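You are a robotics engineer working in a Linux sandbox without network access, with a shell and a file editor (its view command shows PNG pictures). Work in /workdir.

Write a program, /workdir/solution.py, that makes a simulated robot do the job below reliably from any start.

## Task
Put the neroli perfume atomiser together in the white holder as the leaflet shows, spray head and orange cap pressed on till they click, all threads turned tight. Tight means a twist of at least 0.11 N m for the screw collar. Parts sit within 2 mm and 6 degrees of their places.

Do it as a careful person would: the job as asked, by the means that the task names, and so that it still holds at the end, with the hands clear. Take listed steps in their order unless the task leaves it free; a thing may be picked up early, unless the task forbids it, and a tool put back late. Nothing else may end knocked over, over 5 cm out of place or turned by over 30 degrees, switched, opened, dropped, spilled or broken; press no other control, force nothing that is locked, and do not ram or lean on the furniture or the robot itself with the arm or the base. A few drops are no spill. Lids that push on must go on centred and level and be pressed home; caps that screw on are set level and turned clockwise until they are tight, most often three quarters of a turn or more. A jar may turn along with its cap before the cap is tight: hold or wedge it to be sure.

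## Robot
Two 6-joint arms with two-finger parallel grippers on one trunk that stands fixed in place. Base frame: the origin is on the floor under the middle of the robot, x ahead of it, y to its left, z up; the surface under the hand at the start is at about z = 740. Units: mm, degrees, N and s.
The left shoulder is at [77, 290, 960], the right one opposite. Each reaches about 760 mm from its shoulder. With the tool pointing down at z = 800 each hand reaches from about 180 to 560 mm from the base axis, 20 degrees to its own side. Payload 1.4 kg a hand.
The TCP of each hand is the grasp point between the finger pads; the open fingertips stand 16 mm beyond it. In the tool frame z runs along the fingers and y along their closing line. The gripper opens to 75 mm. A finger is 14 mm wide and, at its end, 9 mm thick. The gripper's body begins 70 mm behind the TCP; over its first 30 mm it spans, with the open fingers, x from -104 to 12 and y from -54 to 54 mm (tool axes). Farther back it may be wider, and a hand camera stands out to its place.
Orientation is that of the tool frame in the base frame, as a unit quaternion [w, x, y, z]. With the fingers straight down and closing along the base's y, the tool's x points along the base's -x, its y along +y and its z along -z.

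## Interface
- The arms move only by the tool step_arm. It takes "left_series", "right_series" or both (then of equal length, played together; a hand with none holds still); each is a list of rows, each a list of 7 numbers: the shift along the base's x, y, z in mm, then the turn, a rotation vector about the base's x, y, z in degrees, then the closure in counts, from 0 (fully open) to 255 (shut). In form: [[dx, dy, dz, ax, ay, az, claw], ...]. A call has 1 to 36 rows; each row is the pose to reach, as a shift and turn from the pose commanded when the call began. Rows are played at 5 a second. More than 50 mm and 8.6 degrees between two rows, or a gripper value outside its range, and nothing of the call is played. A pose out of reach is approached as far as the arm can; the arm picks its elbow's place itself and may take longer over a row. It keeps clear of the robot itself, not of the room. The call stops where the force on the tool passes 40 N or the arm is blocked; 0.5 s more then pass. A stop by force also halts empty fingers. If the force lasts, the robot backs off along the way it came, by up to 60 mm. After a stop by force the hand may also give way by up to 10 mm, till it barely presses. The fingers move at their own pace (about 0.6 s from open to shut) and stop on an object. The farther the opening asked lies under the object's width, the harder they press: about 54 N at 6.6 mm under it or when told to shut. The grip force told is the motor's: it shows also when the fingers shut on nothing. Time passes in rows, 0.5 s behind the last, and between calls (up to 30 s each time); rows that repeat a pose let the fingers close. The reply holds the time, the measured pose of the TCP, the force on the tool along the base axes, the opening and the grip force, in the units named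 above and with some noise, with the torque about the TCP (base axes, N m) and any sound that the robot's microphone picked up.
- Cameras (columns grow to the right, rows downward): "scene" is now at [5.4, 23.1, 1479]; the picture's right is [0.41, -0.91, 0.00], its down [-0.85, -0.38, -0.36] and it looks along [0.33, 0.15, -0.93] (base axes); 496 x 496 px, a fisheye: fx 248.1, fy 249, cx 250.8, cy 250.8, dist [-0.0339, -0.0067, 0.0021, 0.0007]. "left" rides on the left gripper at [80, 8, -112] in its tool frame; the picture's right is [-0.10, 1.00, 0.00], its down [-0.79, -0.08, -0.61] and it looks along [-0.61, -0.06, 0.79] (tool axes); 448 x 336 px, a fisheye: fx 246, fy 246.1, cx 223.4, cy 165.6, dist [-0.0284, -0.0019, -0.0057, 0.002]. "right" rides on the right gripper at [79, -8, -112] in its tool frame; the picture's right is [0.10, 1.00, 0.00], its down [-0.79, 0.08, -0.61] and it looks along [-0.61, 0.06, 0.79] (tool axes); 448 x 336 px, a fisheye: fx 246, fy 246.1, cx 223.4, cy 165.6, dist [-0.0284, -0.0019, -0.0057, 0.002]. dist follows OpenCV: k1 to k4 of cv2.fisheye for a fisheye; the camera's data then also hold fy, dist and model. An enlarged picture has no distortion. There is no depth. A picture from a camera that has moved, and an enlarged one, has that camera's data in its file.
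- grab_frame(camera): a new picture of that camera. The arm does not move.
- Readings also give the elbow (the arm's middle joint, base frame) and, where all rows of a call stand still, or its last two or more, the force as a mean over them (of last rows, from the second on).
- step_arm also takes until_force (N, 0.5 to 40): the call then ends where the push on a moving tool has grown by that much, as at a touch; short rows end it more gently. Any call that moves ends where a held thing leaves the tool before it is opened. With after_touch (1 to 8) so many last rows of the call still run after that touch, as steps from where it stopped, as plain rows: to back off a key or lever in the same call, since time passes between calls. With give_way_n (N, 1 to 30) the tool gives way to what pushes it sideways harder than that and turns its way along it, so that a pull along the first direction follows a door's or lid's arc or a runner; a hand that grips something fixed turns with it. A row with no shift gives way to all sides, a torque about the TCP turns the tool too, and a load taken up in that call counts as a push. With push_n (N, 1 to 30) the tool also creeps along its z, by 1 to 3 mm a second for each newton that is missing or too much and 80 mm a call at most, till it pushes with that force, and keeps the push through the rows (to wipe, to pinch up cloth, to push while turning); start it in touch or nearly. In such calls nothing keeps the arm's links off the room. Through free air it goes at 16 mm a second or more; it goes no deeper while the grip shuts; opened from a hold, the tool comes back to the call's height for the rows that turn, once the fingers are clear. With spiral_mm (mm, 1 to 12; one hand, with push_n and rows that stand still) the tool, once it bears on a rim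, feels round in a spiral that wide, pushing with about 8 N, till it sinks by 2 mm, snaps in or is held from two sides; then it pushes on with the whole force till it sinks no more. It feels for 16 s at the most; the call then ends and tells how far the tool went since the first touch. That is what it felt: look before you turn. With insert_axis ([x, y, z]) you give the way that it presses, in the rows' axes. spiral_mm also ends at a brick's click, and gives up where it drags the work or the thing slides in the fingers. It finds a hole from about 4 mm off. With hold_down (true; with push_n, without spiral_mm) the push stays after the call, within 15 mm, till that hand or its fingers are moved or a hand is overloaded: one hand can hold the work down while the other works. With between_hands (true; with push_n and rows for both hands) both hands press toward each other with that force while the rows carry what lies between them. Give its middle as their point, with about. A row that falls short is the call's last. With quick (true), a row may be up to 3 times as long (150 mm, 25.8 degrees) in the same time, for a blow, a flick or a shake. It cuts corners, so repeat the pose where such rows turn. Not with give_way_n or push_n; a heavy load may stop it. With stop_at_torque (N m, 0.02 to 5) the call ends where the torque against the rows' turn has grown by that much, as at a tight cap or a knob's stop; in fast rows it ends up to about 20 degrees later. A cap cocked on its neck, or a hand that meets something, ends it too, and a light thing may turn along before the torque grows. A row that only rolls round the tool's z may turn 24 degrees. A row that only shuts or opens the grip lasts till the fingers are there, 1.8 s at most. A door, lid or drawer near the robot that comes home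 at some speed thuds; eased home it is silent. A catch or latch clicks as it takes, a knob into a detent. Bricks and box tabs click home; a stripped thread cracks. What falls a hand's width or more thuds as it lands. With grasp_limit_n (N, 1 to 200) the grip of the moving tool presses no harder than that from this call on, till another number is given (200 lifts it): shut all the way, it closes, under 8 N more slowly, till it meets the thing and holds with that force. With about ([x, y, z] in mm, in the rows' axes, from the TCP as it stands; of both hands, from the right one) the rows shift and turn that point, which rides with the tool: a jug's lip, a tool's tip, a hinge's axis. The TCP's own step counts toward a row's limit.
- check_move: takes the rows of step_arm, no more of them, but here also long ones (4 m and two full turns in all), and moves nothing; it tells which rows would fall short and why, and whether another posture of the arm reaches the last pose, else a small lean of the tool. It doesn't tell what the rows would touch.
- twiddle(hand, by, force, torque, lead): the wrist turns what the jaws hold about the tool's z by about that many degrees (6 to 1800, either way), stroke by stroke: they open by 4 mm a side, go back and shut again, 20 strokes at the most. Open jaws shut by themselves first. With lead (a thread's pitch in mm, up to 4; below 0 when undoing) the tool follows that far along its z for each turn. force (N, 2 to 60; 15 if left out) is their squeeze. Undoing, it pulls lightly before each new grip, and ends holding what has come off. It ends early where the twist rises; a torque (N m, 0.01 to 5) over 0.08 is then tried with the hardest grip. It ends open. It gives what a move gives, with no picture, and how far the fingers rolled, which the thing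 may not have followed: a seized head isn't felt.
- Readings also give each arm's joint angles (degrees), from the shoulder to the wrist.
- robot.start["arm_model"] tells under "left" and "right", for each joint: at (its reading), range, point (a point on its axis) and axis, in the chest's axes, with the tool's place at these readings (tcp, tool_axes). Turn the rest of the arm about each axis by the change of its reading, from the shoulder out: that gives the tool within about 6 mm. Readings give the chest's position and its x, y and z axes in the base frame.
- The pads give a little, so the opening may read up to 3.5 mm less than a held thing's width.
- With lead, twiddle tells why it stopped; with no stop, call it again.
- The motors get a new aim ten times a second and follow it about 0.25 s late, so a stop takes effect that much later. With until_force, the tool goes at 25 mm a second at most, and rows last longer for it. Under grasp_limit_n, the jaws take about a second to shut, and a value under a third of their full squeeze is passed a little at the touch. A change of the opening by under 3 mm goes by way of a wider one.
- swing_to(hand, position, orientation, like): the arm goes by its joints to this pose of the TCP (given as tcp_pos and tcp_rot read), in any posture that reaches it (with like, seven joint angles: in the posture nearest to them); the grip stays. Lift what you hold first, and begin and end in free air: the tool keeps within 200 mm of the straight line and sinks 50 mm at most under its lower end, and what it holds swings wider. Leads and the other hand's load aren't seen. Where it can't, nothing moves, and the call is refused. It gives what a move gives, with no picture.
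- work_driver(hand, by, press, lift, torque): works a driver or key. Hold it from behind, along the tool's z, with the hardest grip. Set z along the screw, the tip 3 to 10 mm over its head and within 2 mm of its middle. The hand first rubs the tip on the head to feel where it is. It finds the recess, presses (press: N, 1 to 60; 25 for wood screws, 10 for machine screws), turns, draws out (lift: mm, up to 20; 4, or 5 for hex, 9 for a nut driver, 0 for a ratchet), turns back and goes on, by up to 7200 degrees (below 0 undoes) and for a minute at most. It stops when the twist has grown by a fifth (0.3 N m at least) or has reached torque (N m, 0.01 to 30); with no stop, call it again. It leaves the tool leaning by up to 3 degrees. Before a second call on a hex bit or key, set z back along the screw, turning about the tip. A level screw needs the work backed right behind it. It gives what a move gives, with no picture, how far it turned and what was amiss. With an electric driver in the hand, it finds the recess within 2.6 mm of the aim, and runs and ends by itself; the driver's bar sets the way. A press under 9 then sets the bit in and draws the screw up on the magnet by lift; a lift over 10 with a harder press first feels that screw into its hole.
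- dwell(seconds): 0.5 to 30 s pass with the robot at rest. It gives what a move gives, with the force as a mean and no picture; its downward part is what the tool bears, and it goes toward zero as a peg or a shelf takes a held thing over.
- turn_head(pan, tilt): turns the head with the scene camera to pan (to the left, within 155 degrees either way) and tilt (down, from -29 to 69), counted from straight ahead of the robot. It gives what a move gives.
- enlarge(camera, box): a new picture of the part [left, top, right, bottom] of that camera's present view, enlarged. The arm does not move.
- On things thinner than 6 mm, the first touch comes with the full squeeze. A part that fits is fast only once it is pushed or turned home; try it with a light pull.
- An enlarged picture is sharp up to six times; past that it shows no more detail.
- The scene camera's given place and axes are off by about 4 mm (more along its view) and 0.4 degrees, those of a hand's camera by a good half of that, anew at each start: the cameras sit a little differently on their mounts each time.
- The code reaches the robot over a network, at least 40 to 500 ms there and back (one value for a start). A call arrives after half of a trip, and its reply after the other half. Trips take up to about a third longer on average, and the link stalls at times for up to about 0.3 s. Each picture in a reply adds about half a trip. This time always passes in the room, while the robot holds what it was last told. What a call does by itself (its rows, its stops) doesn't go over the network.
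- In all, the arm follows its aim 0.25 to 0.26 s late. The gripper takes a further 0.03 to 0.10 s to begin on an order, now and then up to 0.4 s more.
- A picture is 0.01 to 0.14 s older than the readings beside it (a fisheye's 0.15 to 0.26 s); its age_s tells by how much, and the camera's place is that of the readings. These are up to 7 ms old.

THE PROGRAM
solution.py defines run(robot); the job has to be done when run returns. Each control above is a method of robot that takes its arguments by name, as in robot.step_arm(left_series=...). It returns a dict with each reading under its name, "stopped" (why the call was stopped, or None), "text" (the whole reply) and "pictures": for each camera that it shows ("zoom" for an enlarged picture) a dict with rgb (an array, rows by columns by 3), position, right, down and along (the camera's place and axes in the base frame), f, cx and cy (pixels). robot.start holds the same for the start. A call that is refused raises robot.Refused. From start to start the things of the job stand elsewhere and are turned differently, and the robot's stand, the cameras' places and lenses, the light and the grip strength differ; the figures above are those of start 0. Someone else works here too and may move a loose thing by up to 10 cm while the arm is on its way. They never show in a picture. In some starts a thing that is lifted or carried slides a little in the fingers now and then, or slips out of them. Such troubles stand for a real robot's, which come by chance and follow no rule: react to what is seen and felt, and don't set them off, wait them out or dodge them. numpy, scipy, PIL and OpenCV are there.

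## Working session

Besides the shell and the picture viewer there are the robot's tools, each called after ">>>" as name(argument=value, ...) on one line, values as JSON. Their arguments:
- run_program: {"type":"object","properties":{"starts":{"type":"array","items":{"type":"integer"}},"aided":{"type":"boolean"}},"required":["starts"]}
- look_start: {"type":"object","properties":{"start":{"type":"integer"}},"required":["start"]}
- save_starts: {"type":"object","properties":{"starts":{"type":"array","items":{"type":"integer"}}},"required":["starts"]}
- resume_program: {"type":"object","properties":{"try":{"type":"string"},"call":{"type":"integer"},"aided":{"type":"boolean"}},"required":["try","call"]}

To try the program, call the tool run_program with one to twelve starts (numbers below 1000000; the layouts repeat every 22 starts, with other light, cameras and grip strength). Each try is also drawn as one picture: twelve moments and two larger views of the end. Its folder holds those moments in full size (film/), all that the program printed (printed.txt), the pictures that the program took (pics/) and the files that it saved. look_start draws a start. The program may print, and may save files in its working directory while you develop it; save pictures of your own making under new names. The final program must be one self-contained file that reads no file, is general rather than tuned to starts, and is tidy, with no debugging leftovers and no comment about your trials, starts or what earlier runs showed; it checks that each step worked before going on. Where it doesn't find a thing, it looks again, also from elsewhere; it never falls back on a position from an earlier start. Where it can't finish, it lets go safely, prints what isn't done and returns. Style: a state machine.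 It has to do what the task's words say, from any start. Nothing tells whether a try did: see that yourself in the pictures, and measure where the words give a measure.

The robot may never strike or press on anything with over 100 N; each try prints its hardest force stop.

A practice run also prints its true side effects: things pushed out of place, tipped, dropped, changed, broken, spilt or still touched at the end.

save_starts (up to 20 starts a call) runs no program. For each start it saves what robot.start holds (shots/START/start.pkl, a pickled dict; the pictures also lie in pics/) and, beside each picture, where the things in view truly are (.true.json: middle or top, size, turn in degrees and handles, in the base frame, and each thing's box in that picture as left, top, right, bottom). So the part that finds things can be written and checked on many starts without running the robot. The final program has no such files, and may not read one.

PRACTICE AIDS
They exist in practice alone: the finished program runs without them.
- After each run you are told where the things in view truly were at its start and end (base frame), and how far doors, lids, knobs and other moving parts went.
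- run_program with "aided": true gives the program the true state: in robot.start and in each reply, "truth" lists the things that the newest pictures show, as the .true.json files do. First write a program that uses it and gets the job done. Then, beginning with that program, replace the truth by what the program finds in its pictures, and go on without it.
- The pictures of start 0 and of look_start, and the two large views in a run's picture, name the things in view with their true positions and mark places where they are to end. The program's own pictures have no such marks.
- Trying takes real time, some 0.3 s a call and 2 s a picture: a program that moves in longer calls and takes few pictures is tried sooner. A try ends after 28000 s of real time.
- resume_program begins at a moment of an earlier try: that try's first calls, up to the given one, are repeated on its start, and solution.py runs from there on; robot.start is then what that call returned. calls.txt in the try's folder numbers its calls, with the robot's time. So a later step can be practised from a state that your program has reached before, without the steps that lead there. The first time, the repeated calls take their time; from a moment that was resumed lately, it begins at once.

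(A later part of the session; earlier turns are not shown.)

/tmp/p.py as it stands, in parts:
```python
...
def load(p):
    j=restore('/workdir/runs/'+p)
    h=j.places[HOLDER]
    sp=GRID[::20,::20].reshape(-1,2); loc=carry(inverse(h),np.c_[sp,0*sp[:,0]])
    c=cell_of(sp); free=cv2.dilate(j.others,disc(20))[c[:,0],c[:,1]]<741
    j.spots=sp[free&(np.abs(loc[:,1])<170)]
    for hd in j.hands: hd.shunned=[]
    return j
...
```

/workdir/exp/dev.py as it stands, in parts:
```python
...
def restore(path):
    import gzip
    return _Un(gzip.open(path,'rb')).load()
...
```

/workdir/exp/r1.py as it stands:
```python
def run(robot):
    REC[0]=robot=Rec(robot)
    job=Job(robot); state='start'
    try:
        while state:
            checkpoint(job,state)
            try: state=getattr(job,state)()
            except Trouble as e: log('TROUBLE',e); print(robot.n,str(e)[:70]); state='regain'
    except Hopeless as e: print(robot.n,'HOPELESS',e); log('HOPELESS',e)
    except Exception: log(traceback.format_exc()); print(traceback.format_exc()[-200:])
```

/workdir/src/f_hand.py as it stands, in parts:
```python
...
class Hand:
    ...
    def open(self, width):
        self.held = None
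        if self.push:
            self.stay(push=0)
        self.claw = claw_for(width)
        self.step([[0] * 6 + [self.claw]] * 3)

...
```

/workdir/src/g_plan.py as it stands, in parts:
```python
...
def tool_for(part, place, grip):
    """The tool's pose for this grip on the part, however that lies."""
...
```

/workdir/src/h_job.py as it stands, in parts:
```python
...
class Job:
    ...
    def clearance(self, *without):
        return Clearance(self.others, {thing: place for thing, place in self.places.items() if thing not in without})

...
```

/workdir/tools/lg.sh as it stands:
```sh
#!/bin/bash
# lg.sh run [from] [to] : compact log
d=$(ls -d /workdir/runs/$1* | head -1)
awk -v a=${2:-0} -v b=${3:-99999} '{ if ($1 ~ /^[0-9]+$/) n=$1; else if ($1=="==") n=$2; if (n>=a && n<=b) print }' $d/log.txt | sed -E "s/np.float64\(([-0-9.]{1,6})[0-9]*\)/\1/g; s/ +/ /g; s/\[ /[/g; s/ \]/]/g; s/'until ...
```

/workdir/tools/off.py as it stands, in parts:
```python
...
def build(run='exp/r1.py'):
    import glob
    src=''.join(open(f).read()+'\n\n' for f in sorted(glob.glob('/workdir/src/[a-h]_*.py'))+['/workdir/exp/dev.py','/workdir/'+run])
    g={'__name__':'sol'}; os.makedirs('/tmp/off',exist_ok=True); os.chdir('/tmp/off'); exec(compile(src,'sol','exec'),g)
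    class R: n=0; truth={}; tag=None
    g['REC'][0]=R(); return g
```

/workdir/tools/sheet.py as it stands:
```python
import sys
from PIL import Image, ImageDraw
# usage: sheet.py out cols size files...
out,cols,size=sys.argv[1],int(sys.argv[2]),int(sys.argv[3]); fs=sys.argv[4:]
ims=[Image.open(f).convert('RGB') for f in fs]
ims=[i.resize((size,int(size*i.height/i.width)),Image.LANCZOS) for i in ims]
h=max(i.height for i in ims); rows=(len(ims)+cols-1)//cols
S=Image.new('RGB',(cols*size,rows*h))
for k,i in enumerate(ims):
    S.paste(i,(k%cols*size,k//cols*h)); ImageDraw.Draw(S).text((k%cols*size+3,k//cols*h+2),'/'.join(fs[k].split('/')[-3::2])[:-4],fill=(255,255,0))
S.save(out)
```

View /workdir/runs/016_start17/film.png

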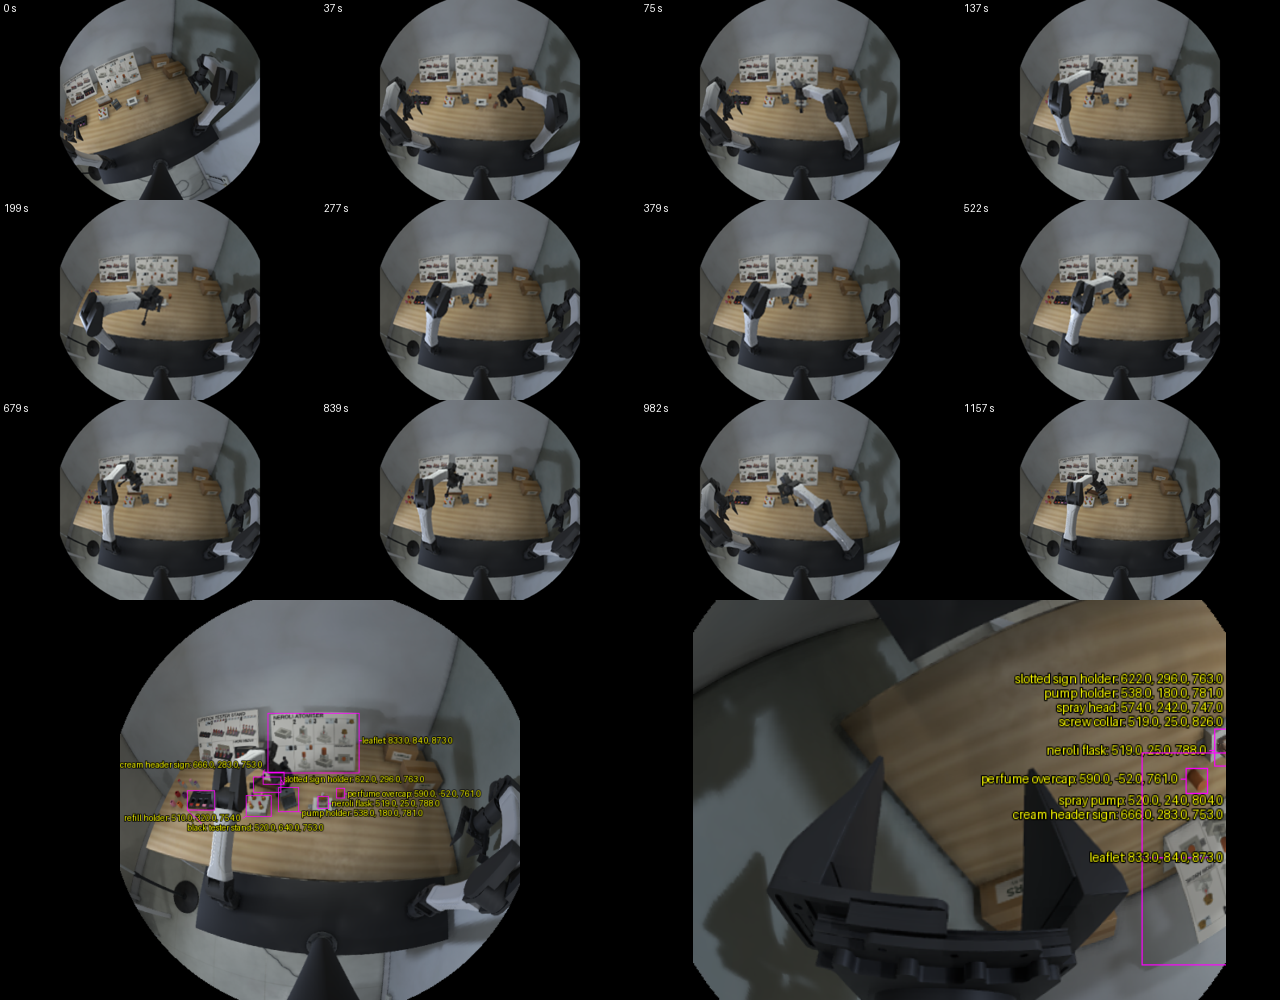

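```bash
cd /workdir && tools/lg.sh 016_start17 422 466 | cut -c1-200; ls runs/016_start17 | grep ov_4[23]; cat > tools/hm.py <<'E'
import sys; sys.path[:0]=['/workdir','/workdir/tools']
import cv2, numpy as np
def hmap(G,job,box,tools=(),sc=4,width=30,name='/tmp/h.png'):
    c=job.clearance(); H=G['Clearance'](job.others,job.places)
    h=job.others.copy()
    for thing,place in job.places.items():
        for block in G['blocks_of'](thing):
            p=G['carry'](place,block); m=cv2.fillConvexPoly(np.zeros(h.shape,np.uint8),cv2.convexHull(G['cell_of'](p)[:,::-1].astype(np.int32)),1); h=np.maximum(h,m*np.float32(p[:,2].max()))
    im=cv2.applyColorMap(np.clip((h-740)*2,0,255).astype(np.uint8),cv2.COLORMAP_JET)
    im=cv2.resize(im,None,fx=sc,fy=sc,interpolation=cv2.INTER_NEAREST)
    px=lambda p:(int((p[1]+820)/2*sc),int((p[0]-140)/2*sc))
    for t in tools:
        for p in G['carry'](t,G['hand_points'](width)):
            col=cv2.applyColorMap(np.uint8([[np.clip((p[2]-740)*2,0,255)]]),cv2.COLORMAP_JET)[0,0]
            cv2.circle(im,px(p),3,(255,255,255),-1); cv2.circle(im,px(p),2,tuple(int(v) for v in col),-1)
    x0,x1,y0,y1=box; a=px((x0,y0)); b=px((x1,y1))
    im=im[a[1]:b[1],a[0]:b[0]][::-1,::-1].copy()
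    cv2.imwrite(name,im); return im
E
cat /tmp/p.py | head -30; cat tools/off.py
```

```text
 422 locate orange cap at [600.8 -48.7] -> (array([600.9, -48.7]), 0) 0.91 ([590.0, -52.0, 761.0], -128.0, 0)
== 422 plan spray head t=1137
plan (102.29, 'left', Grip(yaw=72, lean=29, shallow=False), 336, 29.0, None) tilt 0.0
 423 l 3x[0. 0. 0. 0. 0. 0. 0.] -> [207.9 418.9 1021.2] F[0.4 -0.7 0.5] T[0.01, -0.01, 0.0] w74.7 g0.1
== 423 approach spray head t=1149
 424 l 21x[361. -208.5 -108.2 10.2 -9.6 34.7 0.] -> [560.2 229.1 918.6] F[-3.5 0.2 -0.7] T[-0.02, -0.04, -0.03] w74.7 g0.1 left hand out of reach, approached as far as the arm can: row 19 (row 19: joi
 425 l 1x[7.1 -21. -7.9 1.2 1.2 1.6 0.] -> [558. 226.7 913.6] F[-3.9 1.6 -1.7] T[-0.01, -0.04, -0.01] w74.7 g0.0 left hand out of reach, approached as far as the arm can: row 1 (row 1: joint 4 at its 
 426 l 2x[9.3 -18.7 -24.8 0.7 0.6 1.1 0.] -> [568.9 206.3 891.7] F[-2.3 -0.4 0.4] T[-0.05, -0.03, -0.03] w74.7 g0.0
 427 fit spray head s=0.74 n=129 d=[-3.4 -3.3 0.1 -0.1 0. 0.] sig=[8.4 8.2 1.5 0.4 0.4 8.] f=1146 dist=275
 428 l 1x[1.5 1.1 29. -0.4 -1.8 -0. 0.] -> [569.1 206.3 892.1] F[-1.3 0.2 0.3] T[-0.02, 0.0, 0.03] w74.7 g0.0 left hand out of reach, approached as far as the arm can: row 1 (row 1: joint 4 at its end
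 429 l 1x[0.1 2.5 25.7 0. -0.3 0.1 0.] -> [568.6 206.9 895.7] F[-0.6 0.9 -1.] T[-0.03, -0.1, 0.04] w74.7 g0.1 left hand out of reach, approached as far as the arm can: row 1 (row 1: joint 4 at its end
 430 l 4x[4.1 29.5 22.4 14.1 -3. 0.8 0.] -> [568.7 223.5 908.1] F[3.5 -0.7 0.5] T[-0.01, -0.04, 0.03] w74.7 g0.1 left hand out of reach, approached as far as the arm can: row 3 (row 3: joint 4 at its 
 431 l 2x[4.5 12.9 5.1 7.1 -0.6 -0.1 0.] -> [562.4 230.4 906.7] F[0.2 0. -0.8] T[-0.03, -0.01, 0.01] w74.7 g0.0 left hand out of reach, approached as far as the arm can: row 2 (row 2: joint 4 at its e
 432 l 5x[10.3 6. -126.5 3.2 -1.3 0.6 0.] -> [573.3 235.5 788.1] F[-0.1 0.1 1.8] T[0.03, -0.02, 0.0] w74.6 g0.1
 433 l 1x[0.2 1.6 -3. 0.2 -0.2 0.2 0.] -> [573.2 239.1 783.2] F[2.9 -0.7 0.5] T[0.01, -0.01, 0.0] w74.6 g0.1
 434 fit spray head s=0.00 n=0 d=[0. 0. 0. 0. 0. 0.] sig=[3. 2.6 1.4 0.4 0.4 2.] f=1267 dist=158
TROUBLE the spray head isn't where it was seen
== 434 regain spray head t=1163
 435 l 3x[0. 0. 0. 0. 0. 0. 0.] -> [572.4 237.9 782.] F[0.4 -0.2 1.] T[0.0, -0.04, 0.02] w74.6 g0.0
 436 l 2x[1.5 -1.4 15.5 0. -0.3 -0.1 0.] -> [571.1 237.8 792.2] F[-1.3 0.4 0.3] T[0.0, -0.02, 0.0] w74.7 g0.1
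 437 l 5x[0.1 1.2 22.2 0. 0. -0. 0.] -> [571.5 238.7 812.4] F[-3.6 0.5 -0.1] T[0.0, -0.05, 0.01] w74.7 g0.0
 438 l 5x[0.1 -0.4 23.3 -0. -0.1 -0.1 0.] -> [572.3 237.5 837.3] F[-1.4 0.5 -0.1] T[0.01, 0.0, -0.02] w74.7 g0.0
 439 l 4x[0.2 1.5 22.6 -0. -0.1 0.1 0.] -> [574.5 237.7 863.3] F[2.1 -1.3 1.3] T[-0.02, -0.01, 0.0] w74.7 g0.0
 440 l 4x[-1.4 0.7 19.1 0. 0.4 -0. 0.] -> [571.7 238.9 880.5] F[-0.8 0.1 -0.7] T[0.01, 0.0, 0.0] w74.7 g0.1
 441 l 2x[0.1 -0.5 8.7 0.1 0.3 -0.1 0.] -> [573.3 238.3 893.4] F[-2.6 0.9 -0.5] T[-0.03, -0.02, 0.02] w74.7 g0.0
== 441 survey spray head t=1170
 442 l 1x[1.2 -0.1 24.7 -0. -0.2 0. 0.] -> [577.3 238.4 902.9] F[-1.7 -0.1 -1.4] T[-0.01, -0.05, 0.01] w74.7 g0.1 left hand out of reach, approached as far as the arm can: row 1 (row 1: joint 4 at its
 443 l 1x[-4.2 -0.8 13.1 0.4 1.3 -0.3 0.] -> [573.6 238.4 905.3] F[1.5 -0.4 -0.8] T[-0.02, -0.05, 0.06] w74.7 g0.1 left hand out of reach, approached as far as the arm can: row 1 (row 1: joint 4 at it
 444 l 20x[-369.1 177.6 111.8 -22.3 18.5 -34.4 0.] -> [200.5 419.1 1020.5] F[0.4 0.3 0.6] T[-0.02, 0.0, 0.03] w74.7 g0.0
 445 l 1x[6.7 0.5 -0.1 -0.7 0.1 0.3 0.] -> [204.2 419.1 1020.7] F[-1. 0.9 -1.] T[0.05, -0.06, -0.05] w74.7 g0.1
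 447 locate orange cap at [600.9 -48.7] -> (array([600.9, -48.7]), 0) 0.91 ([590.0, -52.0, 761.0], -128.0, 0)
 452 locate spray head at [582. 248.] -> (array([584.2, 249.2]), 0) 0.97 ([574.0, 242.0, 747.0], 109.0, 0)
== 452 plan spray head t=1185
plan (102.31, 'left', Grip(yaw=72, lean=29, shallow=False), 336, 29.0, None) tilt 0.0
== 452 approach spray head t=1192
 453 l 21x[357.8 -214.1 -113.6 10.6 -9. 35.3 0.] -> [556.8 223.6 912.8] F[-2.7 0.1 -0.1] T[-0.03, -0.08, 0.0] w74.7 g0.1 left hand out of reach, approached as far as the arm can: row 19 (row 19: joint
 454 l 1x[10.3 -15.5 -2.4 1.3 0.1 1.3 0.] -> [556.1 221.1 908.5] F[3.1 -1.6 -0.6] T[-0.03, -0.01, 0.02] w74.7 g0.1 left hand out of reach, approached as far as the arm can: row 1 (row 1: joint 4 at it
 455 l 1x[10.7 -13. -19.9 0.8 -0.1 1.4 0.] -> [571.3 206.4 889.3] F[-3.5 0.2 -0.8] T[-0.05, -0.1, -0.05] w74.7 g0.1
 456 fit spray head s=0.73 n=128 d=[-4. -2.2 0.4 -0. 0. -0.] sig=[8.4 8.2 1.5 0.4 0.4 8.] f=1146 dist=273
 457 l 1x[3.1 1.4 29.6 -0.5 -1.7 0. 0.] -> [571.9 206.6 890.2] F[-0.8 -1.3 -0.6] T[0.01, -0.08, -0.01] w74.7 g0.0 left hand out of reach, approached as far as the arm can: row 1 (row 1: joint 4 at its
 458 l 1x[0.8 3. 28.2 -0.1 -0.2 0.1 0.] -> [563.8 208. 893.9] F[-3.2 1. -0.3] T[-0.02, -0.04, -0.01] w74.7 g0.1 left hand out of reach, approached as far as the arm can: row 1 (row 1: joint 4 at its e
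 459 l 4x[9.1 29.4 24.4 14. -4.2 0.2 0.] -> [564.1 231.4 910.6] F[-3.1 0.9 -0.8] T[-0.01, -0.03, -0.02] w74.7 g0.0 left hand out of reach, approached as far as the arm can: row 3 (row 3: joint 4 at it
 460 l 2x[9.7 5.8 2.4 4.6 -1.5 0.2 0.] -> [570.6 232.5 913.9] F[-2.2 0.2 -0.6] T[-0.04, -0.05, 0.01] w74.7 g0.0 left hand out of reach, approached as far as the arm can: row 2 (row 2: joint 4 at its e
 461 l 5x[-1.8 5.9 -133.7 2.6 0.8 0.4 0.] -> [567. 239.3 785.5] F[-0.1 0.5 -0.1] T[0.0, 0.0, 0.0] w74.7 g0.0
 462 l 1x[4.8 -1.3 -0.6 -0.1 -0.7 -0.3 0.] -> [570. 238.6 782.6] F[-1.3 0.3 0.2] T[-0.08, 0.02, -0.01] w74.6 g0.1
 463 l 1x[1.9 0.4 3.3 -0.4 -0.6 0. 0.] -> [571.2 238.9 781.6] F[-0.2 -0.2 -0.3] T[-0.02, -0.05, 0.01] w74.6 g0.1
 464 fit spray head s=0.00 n=0 d=[0. 0. 0. 0. 0. 0.] sig=[3. 2.6 1.4 0.4 0.4 2.] f=1277 dist=158
TROUBLE the spray head isn't where it was seen
== 464 regain spray head t=1206
 465 l 3x[0. 0. 0. 0. 0. 0. 0.] -> [571.2 238.8 781.7] F[0.8 -0.9 -0.4] T[0.03, -0.03, 0.02] w74.6 g0.1
 466 l 2x[-0.8 0.4 10.2 -0. 0.2 0.1 0.] -> [568.1 239.4 787.2] F[0.3 0.1 -0.1] T[0.0, -0.01, -0.02] w74.7 g0.0
ov_427_0.jpg
ov_434_0.jpg
import off,time,sys
g=off.build(); globals().update({k:v for k,v in g.items() if k!='__name__'})
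def load(p):
    j=restore('/workdir/runs/'+p)
    h=j.places[HOLDER]
    sp=GRID[::20,::20].reshape(-1,2); loc=carry(inverse(h),np.c_[sp,0*sp[:,0]])
    c=cell_of(sp); free=cv2.dilate(j.others,disc(20))[c[:,0],c[:,1]]<741
    j.spots=sp[free&(np.abs(loc[:,1])<170)]
    for hd in j.hands: hd.shunned=[]
    return j
def chain(j,part,place,maxn=4):
    out=[]
    for n in range(maxn):
        t=time.time(); pl=Planner(j.hands,part,j.places,j.others,j.spots).best(place)
        if pl is None: out.append('none'); break
        tool=tool_for(part,place,pl.grip); b=heading(tool[:3,3]-arm_base(pl.hand.side))
        s='%.0f %s yaw%+.0f lean%d%s -> lean%.0f'%(pl.cost,pl.hand.side[0],wrap(facing(place)+pl.grip.yaw-b),pl.grip.lean,'s'*pl.grip.shallow,pl.lean)
        if pl.spot is None: out.append(s+' FIT (%.1fs)'%(time.time()-t)); break
        held=inverse(tool)@place; R=hand_axes(pl.yaw,pl.lean)@held[:3,:3]
        tl=angle_between(R[:,2],Z); aim=round(tl/90)*90
        ax=np.cross(Z,R[:,2]); R=turn(unit(ax+1e-9)*(aim-tl))@R
        place=part.resting(R,pl.spot)
        out.append(s+' askew%+.0f at %s tilt %.0f (%.1fs)'%(wrap(pl.yaw-heading(pl.spot-arm_base(pl.hand.side)[:2])),pl.spot,tl,time.time()-t))
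    return ' | '.join(out)
def lying(part,xy,f,roll=0): return part.resting(turn(Z*f)@turn(Y*90)@turn(Z*roll),xy)
if __name__=='__main__':
    j=load('015_start7/ck_323_search.pk'); j.others[np.linalg.norm(GRID-(296,-381),axis=2)<60]=740
    print(chain(j,CAP,lying(CAP,(292,-377),-37)))
    print(chain(j,CAP,CAP.resting(turn(Y*180),(292,-377))))
    j=load('015_start10/ck_328_search.pk'); j.others[np.linalg.norm(GRID-(374,-558),axis=2)<50]=740
# offline: load a dev build + checkpoint
import numpy as np, os, sys
def build(run='exp/r1.py'):
    import glob
    src=''.join(open(f).read()+'\n\n' for f in sorted(glob.glob('/workdir/src/[a-h]_*.py'))+['/workdir/exp/dev.py','/workdir/'+run])
    g={'__name__':'sol'}; os.makedirs('/tmp/off',exist_ok=True); os.chdir('/tmp/off'); exec(compile(src,'sol','exec'),g)
    class R: n=0; truth={}; tag=None
    g['REC'][0]=R(); return g
```

```bash
cd /workdir && cat > /tmp/q.py <<'E'
import off,hm,sys
g=off.build(); globals().update({k:v for k,v in g.items() if k!='__name__'})
j=restore('/workdir/runs/016_start17/ck_423_approach.pk')
t=tool_for(j.part,j.places[j.part],j.choice.grip)
a=hm.hmap(g,j,(420,720,80,420),[t],name='/tmp/h.png')
j=restore('/workdir/runs/016_start19/ck_257_regain.pk')
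t=tool_for(j.part,j.places[j.part],j.choice.grip)
b=hm.hmap(g,j,(520,820,-480,-140),[t],name='/tmp/h2.png')
E
tools/py /tmp/q.py; ls runs/016_start17/pics | grep -E "^0?(1[1-9]|41[7-9]|42[0-2]|44[89]|45[01])_" ; tools/lg.sh 016_start19 235 266 | cut -c1-250
```

```text
012_zoom.json
012_zoom.png
015_zoom.json
015_zoom.png
016_zoom.json
016_zoom.png
017_zoom.json
017_zoom.png
018_zoom.json
018_zoom.png
019_zoom.json
019_zoom.png
417_zoom.json
417_zoom.png
418_zoom.json
418_zoom.png
 235 r 2x[0.6 0.1 15. -0.1 -0.3 0.2 64.3] -> [491.7 -312.7 852.1] F[-0.8 -0.1 -0.5] T[0.01, 0.0, 0.0] w56.1 g0.1
 236 r 2x[0.9 0. 11.8 -0.1 -0.2 -0. 64.3] -> [493.9 -312.8 863.] F[-1. 0.1 0.] T[0.03, 0.03, 0.02] w56.1 g0.1
== 236 verify collar t=714
 237 fit white holder s=0.75 n=524 d=[0.3 -0.1 0.2 -0. -0.1 0.] sig=[0.8 0.8 0.8 0.3 0.3 0.2] f=758 dist=217
 238 fit collar s=0.78 n=499 d=[-0.1 -0.1 -0.1 -0.1 0.3 0.] sig=[0.5 0.6 3. 0.7 0.7 0.7] f=1289 dist=172
placed collar 51.25
== 238 survey spray head t=720
 239 r 2x[1.7 0.5 31. 0.1 -0.4 0. 64.3] -> [495.6 -312.4 894.3] F[4. -0.8 0.2] T[0.03, 0.02, 0.01] w56.1 g0.1
 240 r 24x[-345. -160.7 121.2 -0.7 10.1 -117.5 64.3] -> [155. -473. 1018.6] F[-1.1 0.7 -1.3] T[-0.01, -0.01, 0.02] w56.1 g0.1
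 241 r 1x[-11.8 3.6 5. 0. 0.3 -4.6 64.3] -> [141.5 -470.9 1023.6] F[-0.3 0. 0.8] T[-0.01, 0.01, 0.01] w56.1 g0.0
 243 locate spray head at [730.5 -308.8] -> (array([730.5, -308.8]), 0) 0.94 ([734.0, -307.0, 747.0], -177.0, 0)
 244 locate orange cap at [398.7 -422.1] -> (array([398.7, -422.1]), 0) 0.81 ([400.0, -422.0, 761.0], -59.0, 0)
== 244 plan spray head t=734
plan (111.61, 'right', Grip(yaw=0, lean=45, shallow=False), 15.25, 45.0, array([500., -180.])) tilt 0.0
 245 r 3x[0. 0. 0. 0. 0. 0. 0.] -> [141.4 -471. 1023.7] F[0. -0.9 -0.3] T[0.0, 0.01, 0.02] w75.0 g0.1
== 245 approach spray head t=758
 246 r 24x[455.2 151.1 -138.5 -25.8 -38.6 63.1 0.] -> [591.6 -320.3 888.1] F[1.7 -0.8 0.1] T[0.01, 0.04, 0.0] w75.0 g0.0
 247 r 1x[7.1 12.5 -5.1 0.2 -0.7 1.2 0.] -> [598. -308.2 881.8] F[-1.1 0.3 0.7] T[-0.03, 0.04, 0.01] w75.0 g0.0
 248 fit spray head s=0.89 n=102 d=[4.4 1.3 0.7 -0. -0.1 0.] sig=[8.2 8.3 1.6 0.4 0.3 8.] f=1099 dist=321
 249 r 1x[-0.6 -0.4 25.8 -0. -0.3 -0.1 0.] -> [598.3 -308.5 902.4] F[0.2 -0.1 -0.8] T[0.0, -0.04, -0.02] w75.0 g0.1
 250 r 6x[132.1 4.2 -5.4 -0. 0.1 -0. 0.] -> [703.3 -305.1 893.2] F[0.3 -1.1 0.4] T[0.05, 0.0, 0.0] w75.0 g0.0 right hand out of reach, approached as far as the arm can: row 5 (row 5: the arm is stretched; short by 17.0 mm and 0.0 degrees)
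 251 r 2x[29.4 0.9 7.4 0.1 -1.4 -0.2 0.] -> [710.8 -304.9 911.9] F[-1.2 0.8 1.3] T[0.0, 0.01, -0.02] w75.0 g0.1 right hand out of reach, approached as far as the arm can: row 1 (row 1: the arm is stretched; short by 13.0 mm and 0.0 degrees)
 252 r 6x[21.3 -0.1 -140.5 -0.2 1.6 -0. 0.] -> [728. -304.4 790.4] F[-2.3 -0.4 3.8] T[0.23, 0.11, 0.09] w74.9 g0.0 right hand out of reach, approached as far as the arm can: row 5 (row 5: the arm is stretched; short by 9.0 mm and 0.0 degrees)
 253 r 1x[3.8 -1.4 -19.1 -0.1 0.4 0. 0.] -> [752.4 -308.5 833.1] F[-1.4 -0.4 6.4] T[0.35, 0.13, 0.09] w74.9 g0.2 right hand out of reach, approached as far as the arm can: row 1 (row 1: the arm is stretched; short by 11.0 mm and 0.0 degrees)
 254 r 3x[-23.4 5. -66. -0.3 8.8 0.7 0.] -> [750. -309.3 820.4] F[-1.8 -0.4 8.] T[0.52, 0.2, 0.2] w74.8 g0.1 right hand out of reach, approached as far as the arm can: row 2 (row 2: the arm is stretched; short by 28.0 mm and 4.0 degrees)
 255 r 2x[-21. 5.7 -53.3 -0.9 7.8 0.7 0.] -> [751.1 -309.5 819.8] F[-3.3 -2.9 10.5] T[0.67, 0.26, 0.25] w74.7 g0.1 right hand out of reach, approached as far as the arm can: row 1 (row 1: the arm is stretched; short by 10.0 mm and 2.0 degrees)
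 256 fit spray head s=0.67 n=187 d=[-2.5 0.8 -0.9 0. 0. 0.] sig=[2.9 3.1 1.6 0.4 0.3 2.] f=949 dist=155
 257 r 4x[0.8 0.6 85.2 0.1 -0.4 -0. 0.] -> [700.8 -297.2 808.6] F[1.8 -0.2 0.3] T[0.05, 0.0, -0.02] w74.7 g0.0
TROUBLE the right hand met something on its way
== 257 regain spray head t=777
 258 r 3x[0. 0. 0. 0. 0. 0. 0.] -> [701. -297.3 808.9] F[1.6 0. -0.4] T[0.11, 0.01, -0.02] w74.8 g0.0
 259 r 4x[-50.1 11.8 -81.7 -0.7 13.5 1.2 0.] -> [690.3 -297. 785.2] F[-1.8 -3.8 8.2] T[0.84, -0.25, 0.15] w74.6 g0.1 right hand out of reach, approached as far as the arm can: row 3 (row 3: the arm is stretched; short by 11.0 mm and 2.0 degrees)
 260 r 11x[11.3 -0.8 60.4 0.5 -3.7 -0.2 0.] -> [671.1 -290.2 802.5] F[-1.7 -1.1 0.6] T[0.01, -0.08, -0.03] w75.2 g0.0
TROUBLE the right hand met something on its way
== 260 regain spray head t=788
 261 r 3x[0. 0. 0. 0. 0. 0. 0.] -> [672.4 -290. 807.] F[-1.8 0. 1.9] T[0.03, -0.03, -0.03] w75.2 g0.0
 262 r 3x[-28.5 7.3 -24.3 -0.7 7. 1.2 0.] -> [639.7 -283. 772.2] F[4.3 -0.7 -0.6] T[-0.01, 0.0, 0.02] w75.2 g0.0
TROUBLE the right hand met something on its way
== 262 regain spray head t=792
 263 r 3x[0. 0. 0. 0. 0. 0. 0.] -> [639.7 -282. 771.5] F[-1. -0.4 0.6] T[0.0, -0.01, -0.01] w75.2 g0.1
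 264 r 3x[-31.9 8.1 -35.8 -0.9 7.8 1.4 0.] -> [623.2 -277.3 753.2] F[-1.5 -0.6 3.4] T[0.12, -0.05, -0.05] w75.1 g0.0
TROUBLE the right hand met something on its way
== 264 regain spray head t=797
 265 r 3x[0. 0. 0. 0. 0. 0. 0.] -> [625.2 -277.3 756.1] F[1.7 -1.6 3.4] T[0.17, 0.03, -0.03] w75.1 g0.0
 266 r 2x[-14.5 4.8 -15.6 -0.6 4. 0.8 0.] -> [622.7 -276.9 752.7] F[-0.8 -2.3 7.5] T[0.28, -0.01, 0.03] w74.8 g0.0
```

```bash
cd /workdir && tools/py tools/sheet.py /tmp/a.png 3 520 /tmp/h.png runs/016_start17/ov_427_0.jpg runs/016_start17/ov_434_0.jpg /tmp/h2.png runs/016_start19/ov_248_0.jpg runs/016_start19/ov_256_0.jpg
```

```text
(no output)
```

View /tmp/a.png

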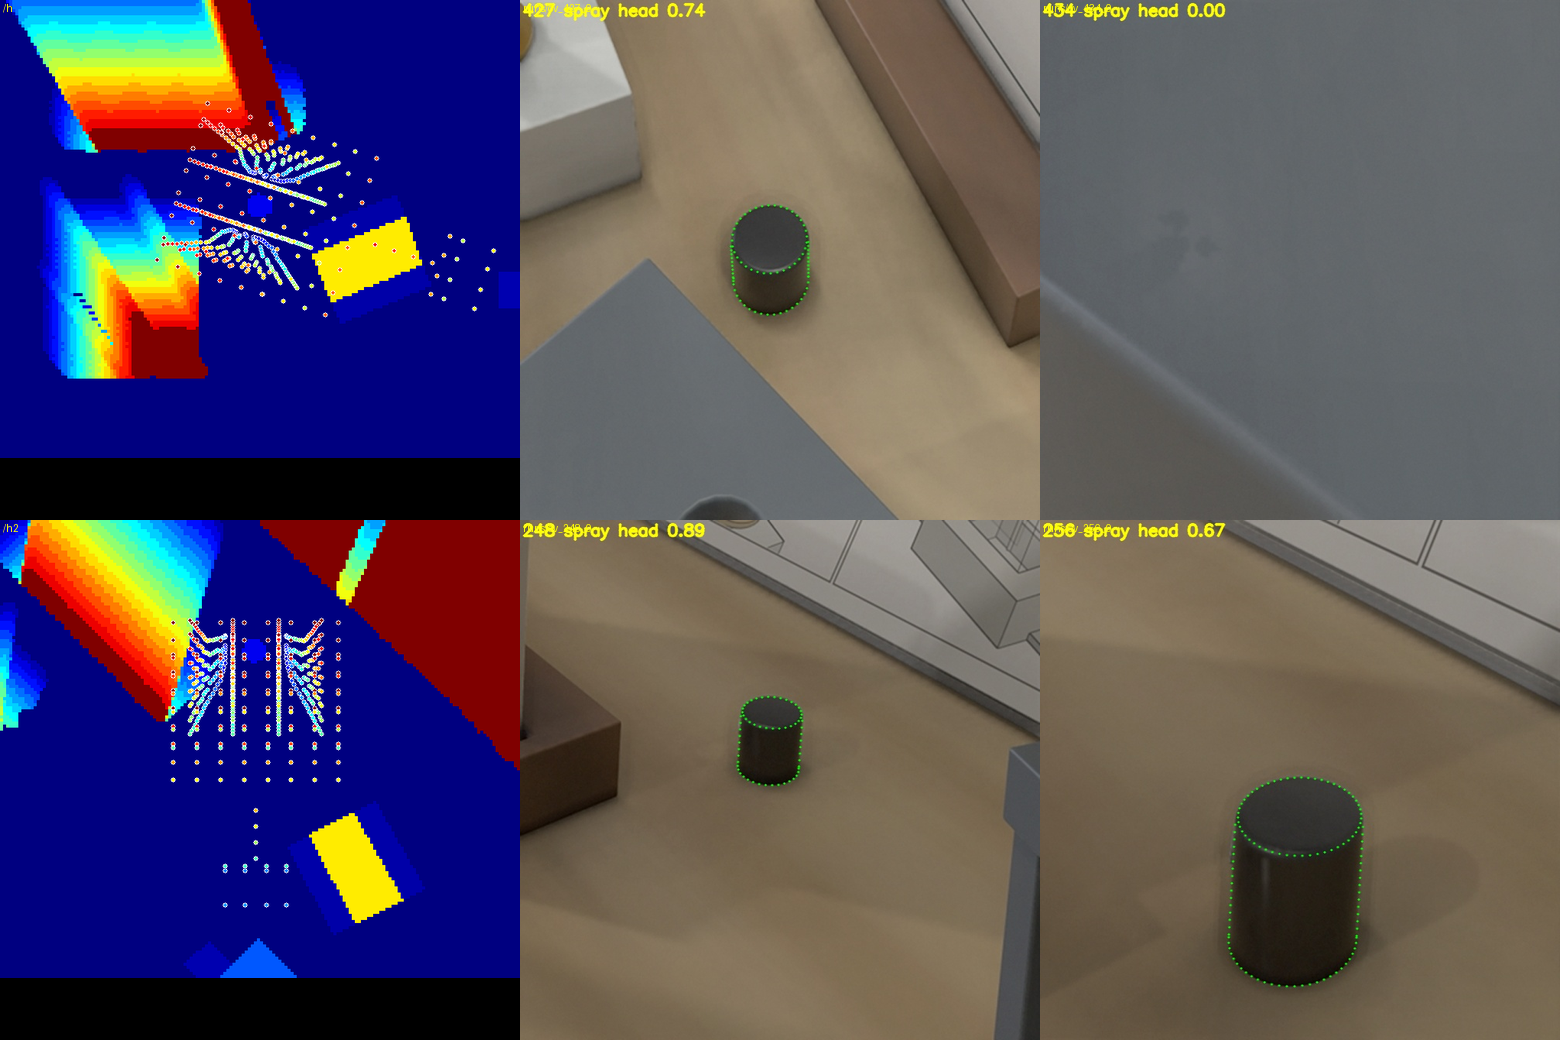

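```bash
cd /workdir && ls runs/008*/pics/*.png | head -30; ls runs/007*/pics/*.png | tail -12; ls shots | tr '\n' ' '; tools/py - <<'E'
import json,glob
seen={}
for f in glob.glob('/workdir/shots/*/**/*.true.json',recursive=True):
    d=json.load(open(f)); d=d if isinstance(d,list) else d.get('things',d)
    for t in d:
        if t['name'] not in seen: seen[t['name']]=t; print({k:v for k,v in t.items() if k not in('box',)})
E
```

```text
runs/008_start18/pics/000_left.png
runs/008_start18/pics/000_right.png
runs/008_start18/pics/000_scene.png
runs/008_start18/pics/006_scene.png
runs/008_start18/pics/010_zoom.png
runs/008_start18/pics/013_zoom.png
runs/008_start18/pics/014_zoom.png
runs/008_start18/pics/019_zoom.png
runs/008_start18/pics/021_zoom.png
runs/008_start18/pics/022_zoom.png
runs/007_start0/pics/119_zoom.png
runs/007_start0/pics/124_zoom.png
runs/007_start0/pics/125_zoom.png
runs/007_start0/pics/127_zoom.png
runs/007_start0/pics/128_zoom.png
runs/007_start0/pics/130_zoom.png
runs/007_start0/pics/131_zoom.png
runs/007_start0/pics/134_zoom.png
runs/007_start0/pics/135_zoom.png
runs/007_start0/pics/138_zoom.png
runs/007_start0/pics/141_zoom.png
runs/007_start0/pics/143_zoom.png
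0 1 10 11 12 13 14 15 16 17 18 19 2 3 4 5 6 7 8 9 {'name': 'neroli flask', 'centre': [424.0, -215.0, 780.0], 'size': [44.0, 30.0, 81.0], 'yaw': -147.0, 'tilt': 0, 'foot_top_z': [740.0, 821.0]}
{'name': 'screw collar', 'centre': [286.0, -346.0, 748.0], 'size': [28.0, 28.0, 16.0], 'yaw': -56.0, 'tilt': 0, 'foot_top_z': [740.0, 755.0]}
{'name': 'spray head', 'centre': [573.0, -306.0, 747.0], 'size': [14.0, 14.0, 14.0], 'yaw': -136.0, 'tilt': 0, 'foot_top_z': [740.0, 754.0]}
{'name': 'perfume overcap', 'centre': [516.0, -464.0, 761.0], 'size': [30.0, 30.0, 43.0], 'yaw': 152.0, 'tilt': 0, 'foot_top_z': [740.0, 783.0]}
{'name': 'pump holder', 'centre': [537.0, -181.0, 781.0], 'size': [64.0, 64.0, 82.0], 'yaw': -96.0, 'tilt': 0, 'foot_top_z': [740.0, 822.0]}
{'name': 'red lipstick refill', 'centre': [588.0, -99.0, 779.0], 'size': [21.0, 21.0, 63.0], 'yaw': -135.0, 'tilt': 0, 'foot_top_z': [748.0, 811.0]}
{'name': 'leaflet', 'centre': [676.0, -549.0, 873.0], 'size': [420.0, 193.0, 265.0], 'yaw': -141.0, 'tilt': 0, 'foot_top_z': [740.0, 1005.0]}
{'name': 'orange lipstick refill', 'centre': [622.0, -65.0, 779.0], 'size': [21.0, 21.0, 63.0], 'yaw': -135.0, 'tilt': 0, 'foot_top_z': [748.0, 811.0]}
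{'name': 'pink lipstick refill', 'centre': [622.0, -133.0, 779.0], 'size': [21.0, 21.0, 63.0], 'yaw': -135.0, 'tilt': 0, 'foot_top_z': [748.0, 811.0]}
{'name': 'refill holder', 'centre': [622.0, -99.0, 754.0], 'size': [96.0, 96.0, 28.0], 'yaw': -135.0, 'tilt': 0, 'foot_top_z': [740.0, 768.0]}
{'name': 'supply carton', 'centre': [198.0, -813.0, 785.0], 'size': [200.0, 140.0, 90.0], 'yaw': -131.0, 'tilt': 0, 'foot_top_z': [740.0, 830.0]}
{'name': 'purple lipstick refill', 'centre': [656.0, -99.0, 779.0], 'size': [21.0, 21.0, 63.0], 'yaw': -135.0, 'tilt': 0, 'foot_top_z': [748.0, 811.0]}
{'name': 'spray pump', 'centre': [551.0, -310.0, 797.0], 'size': [16.0, 16.0, 88.0], 'yaw': -144.0, 'tilt': 0, 'foot_top_z': [753.0, 841.0]}
{'name': 'cream header sign', 'centre': [651.0, -170.0, 795.0], 'size': [140.0, 4.0, 100.0], 'yaw': -135.0, 'tilt': 0, 'foot_top_z': [745.0, 845.0]}
{'name': 'black tester stand', 'centre': [520.0, 640.0, 753.0], 'size': [200.0, 100.0, 26.0], 'yaw': -90.0, 'tilt': 0, 'foot_top_z': [740.0, 766.0]}
{'name': 'slotted sign holder', 'centre': [630.0, 140.0, 749.0], 'size': [156.0, 44.0, 18.0], 'yaw': -90.0, 'tilt': 0, 'foot_top_z': [740.0, 758.0]}
```

```bash
cd /workdir && tools/py tools/sheet.py /tmp/a.png 3 520 runs/008_start18/pics/0{10,13,14,19,21,22}_zoom.png runs/007_start0/pics/1{38,41,43}_zoom.png
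```

```text
(no output)
```

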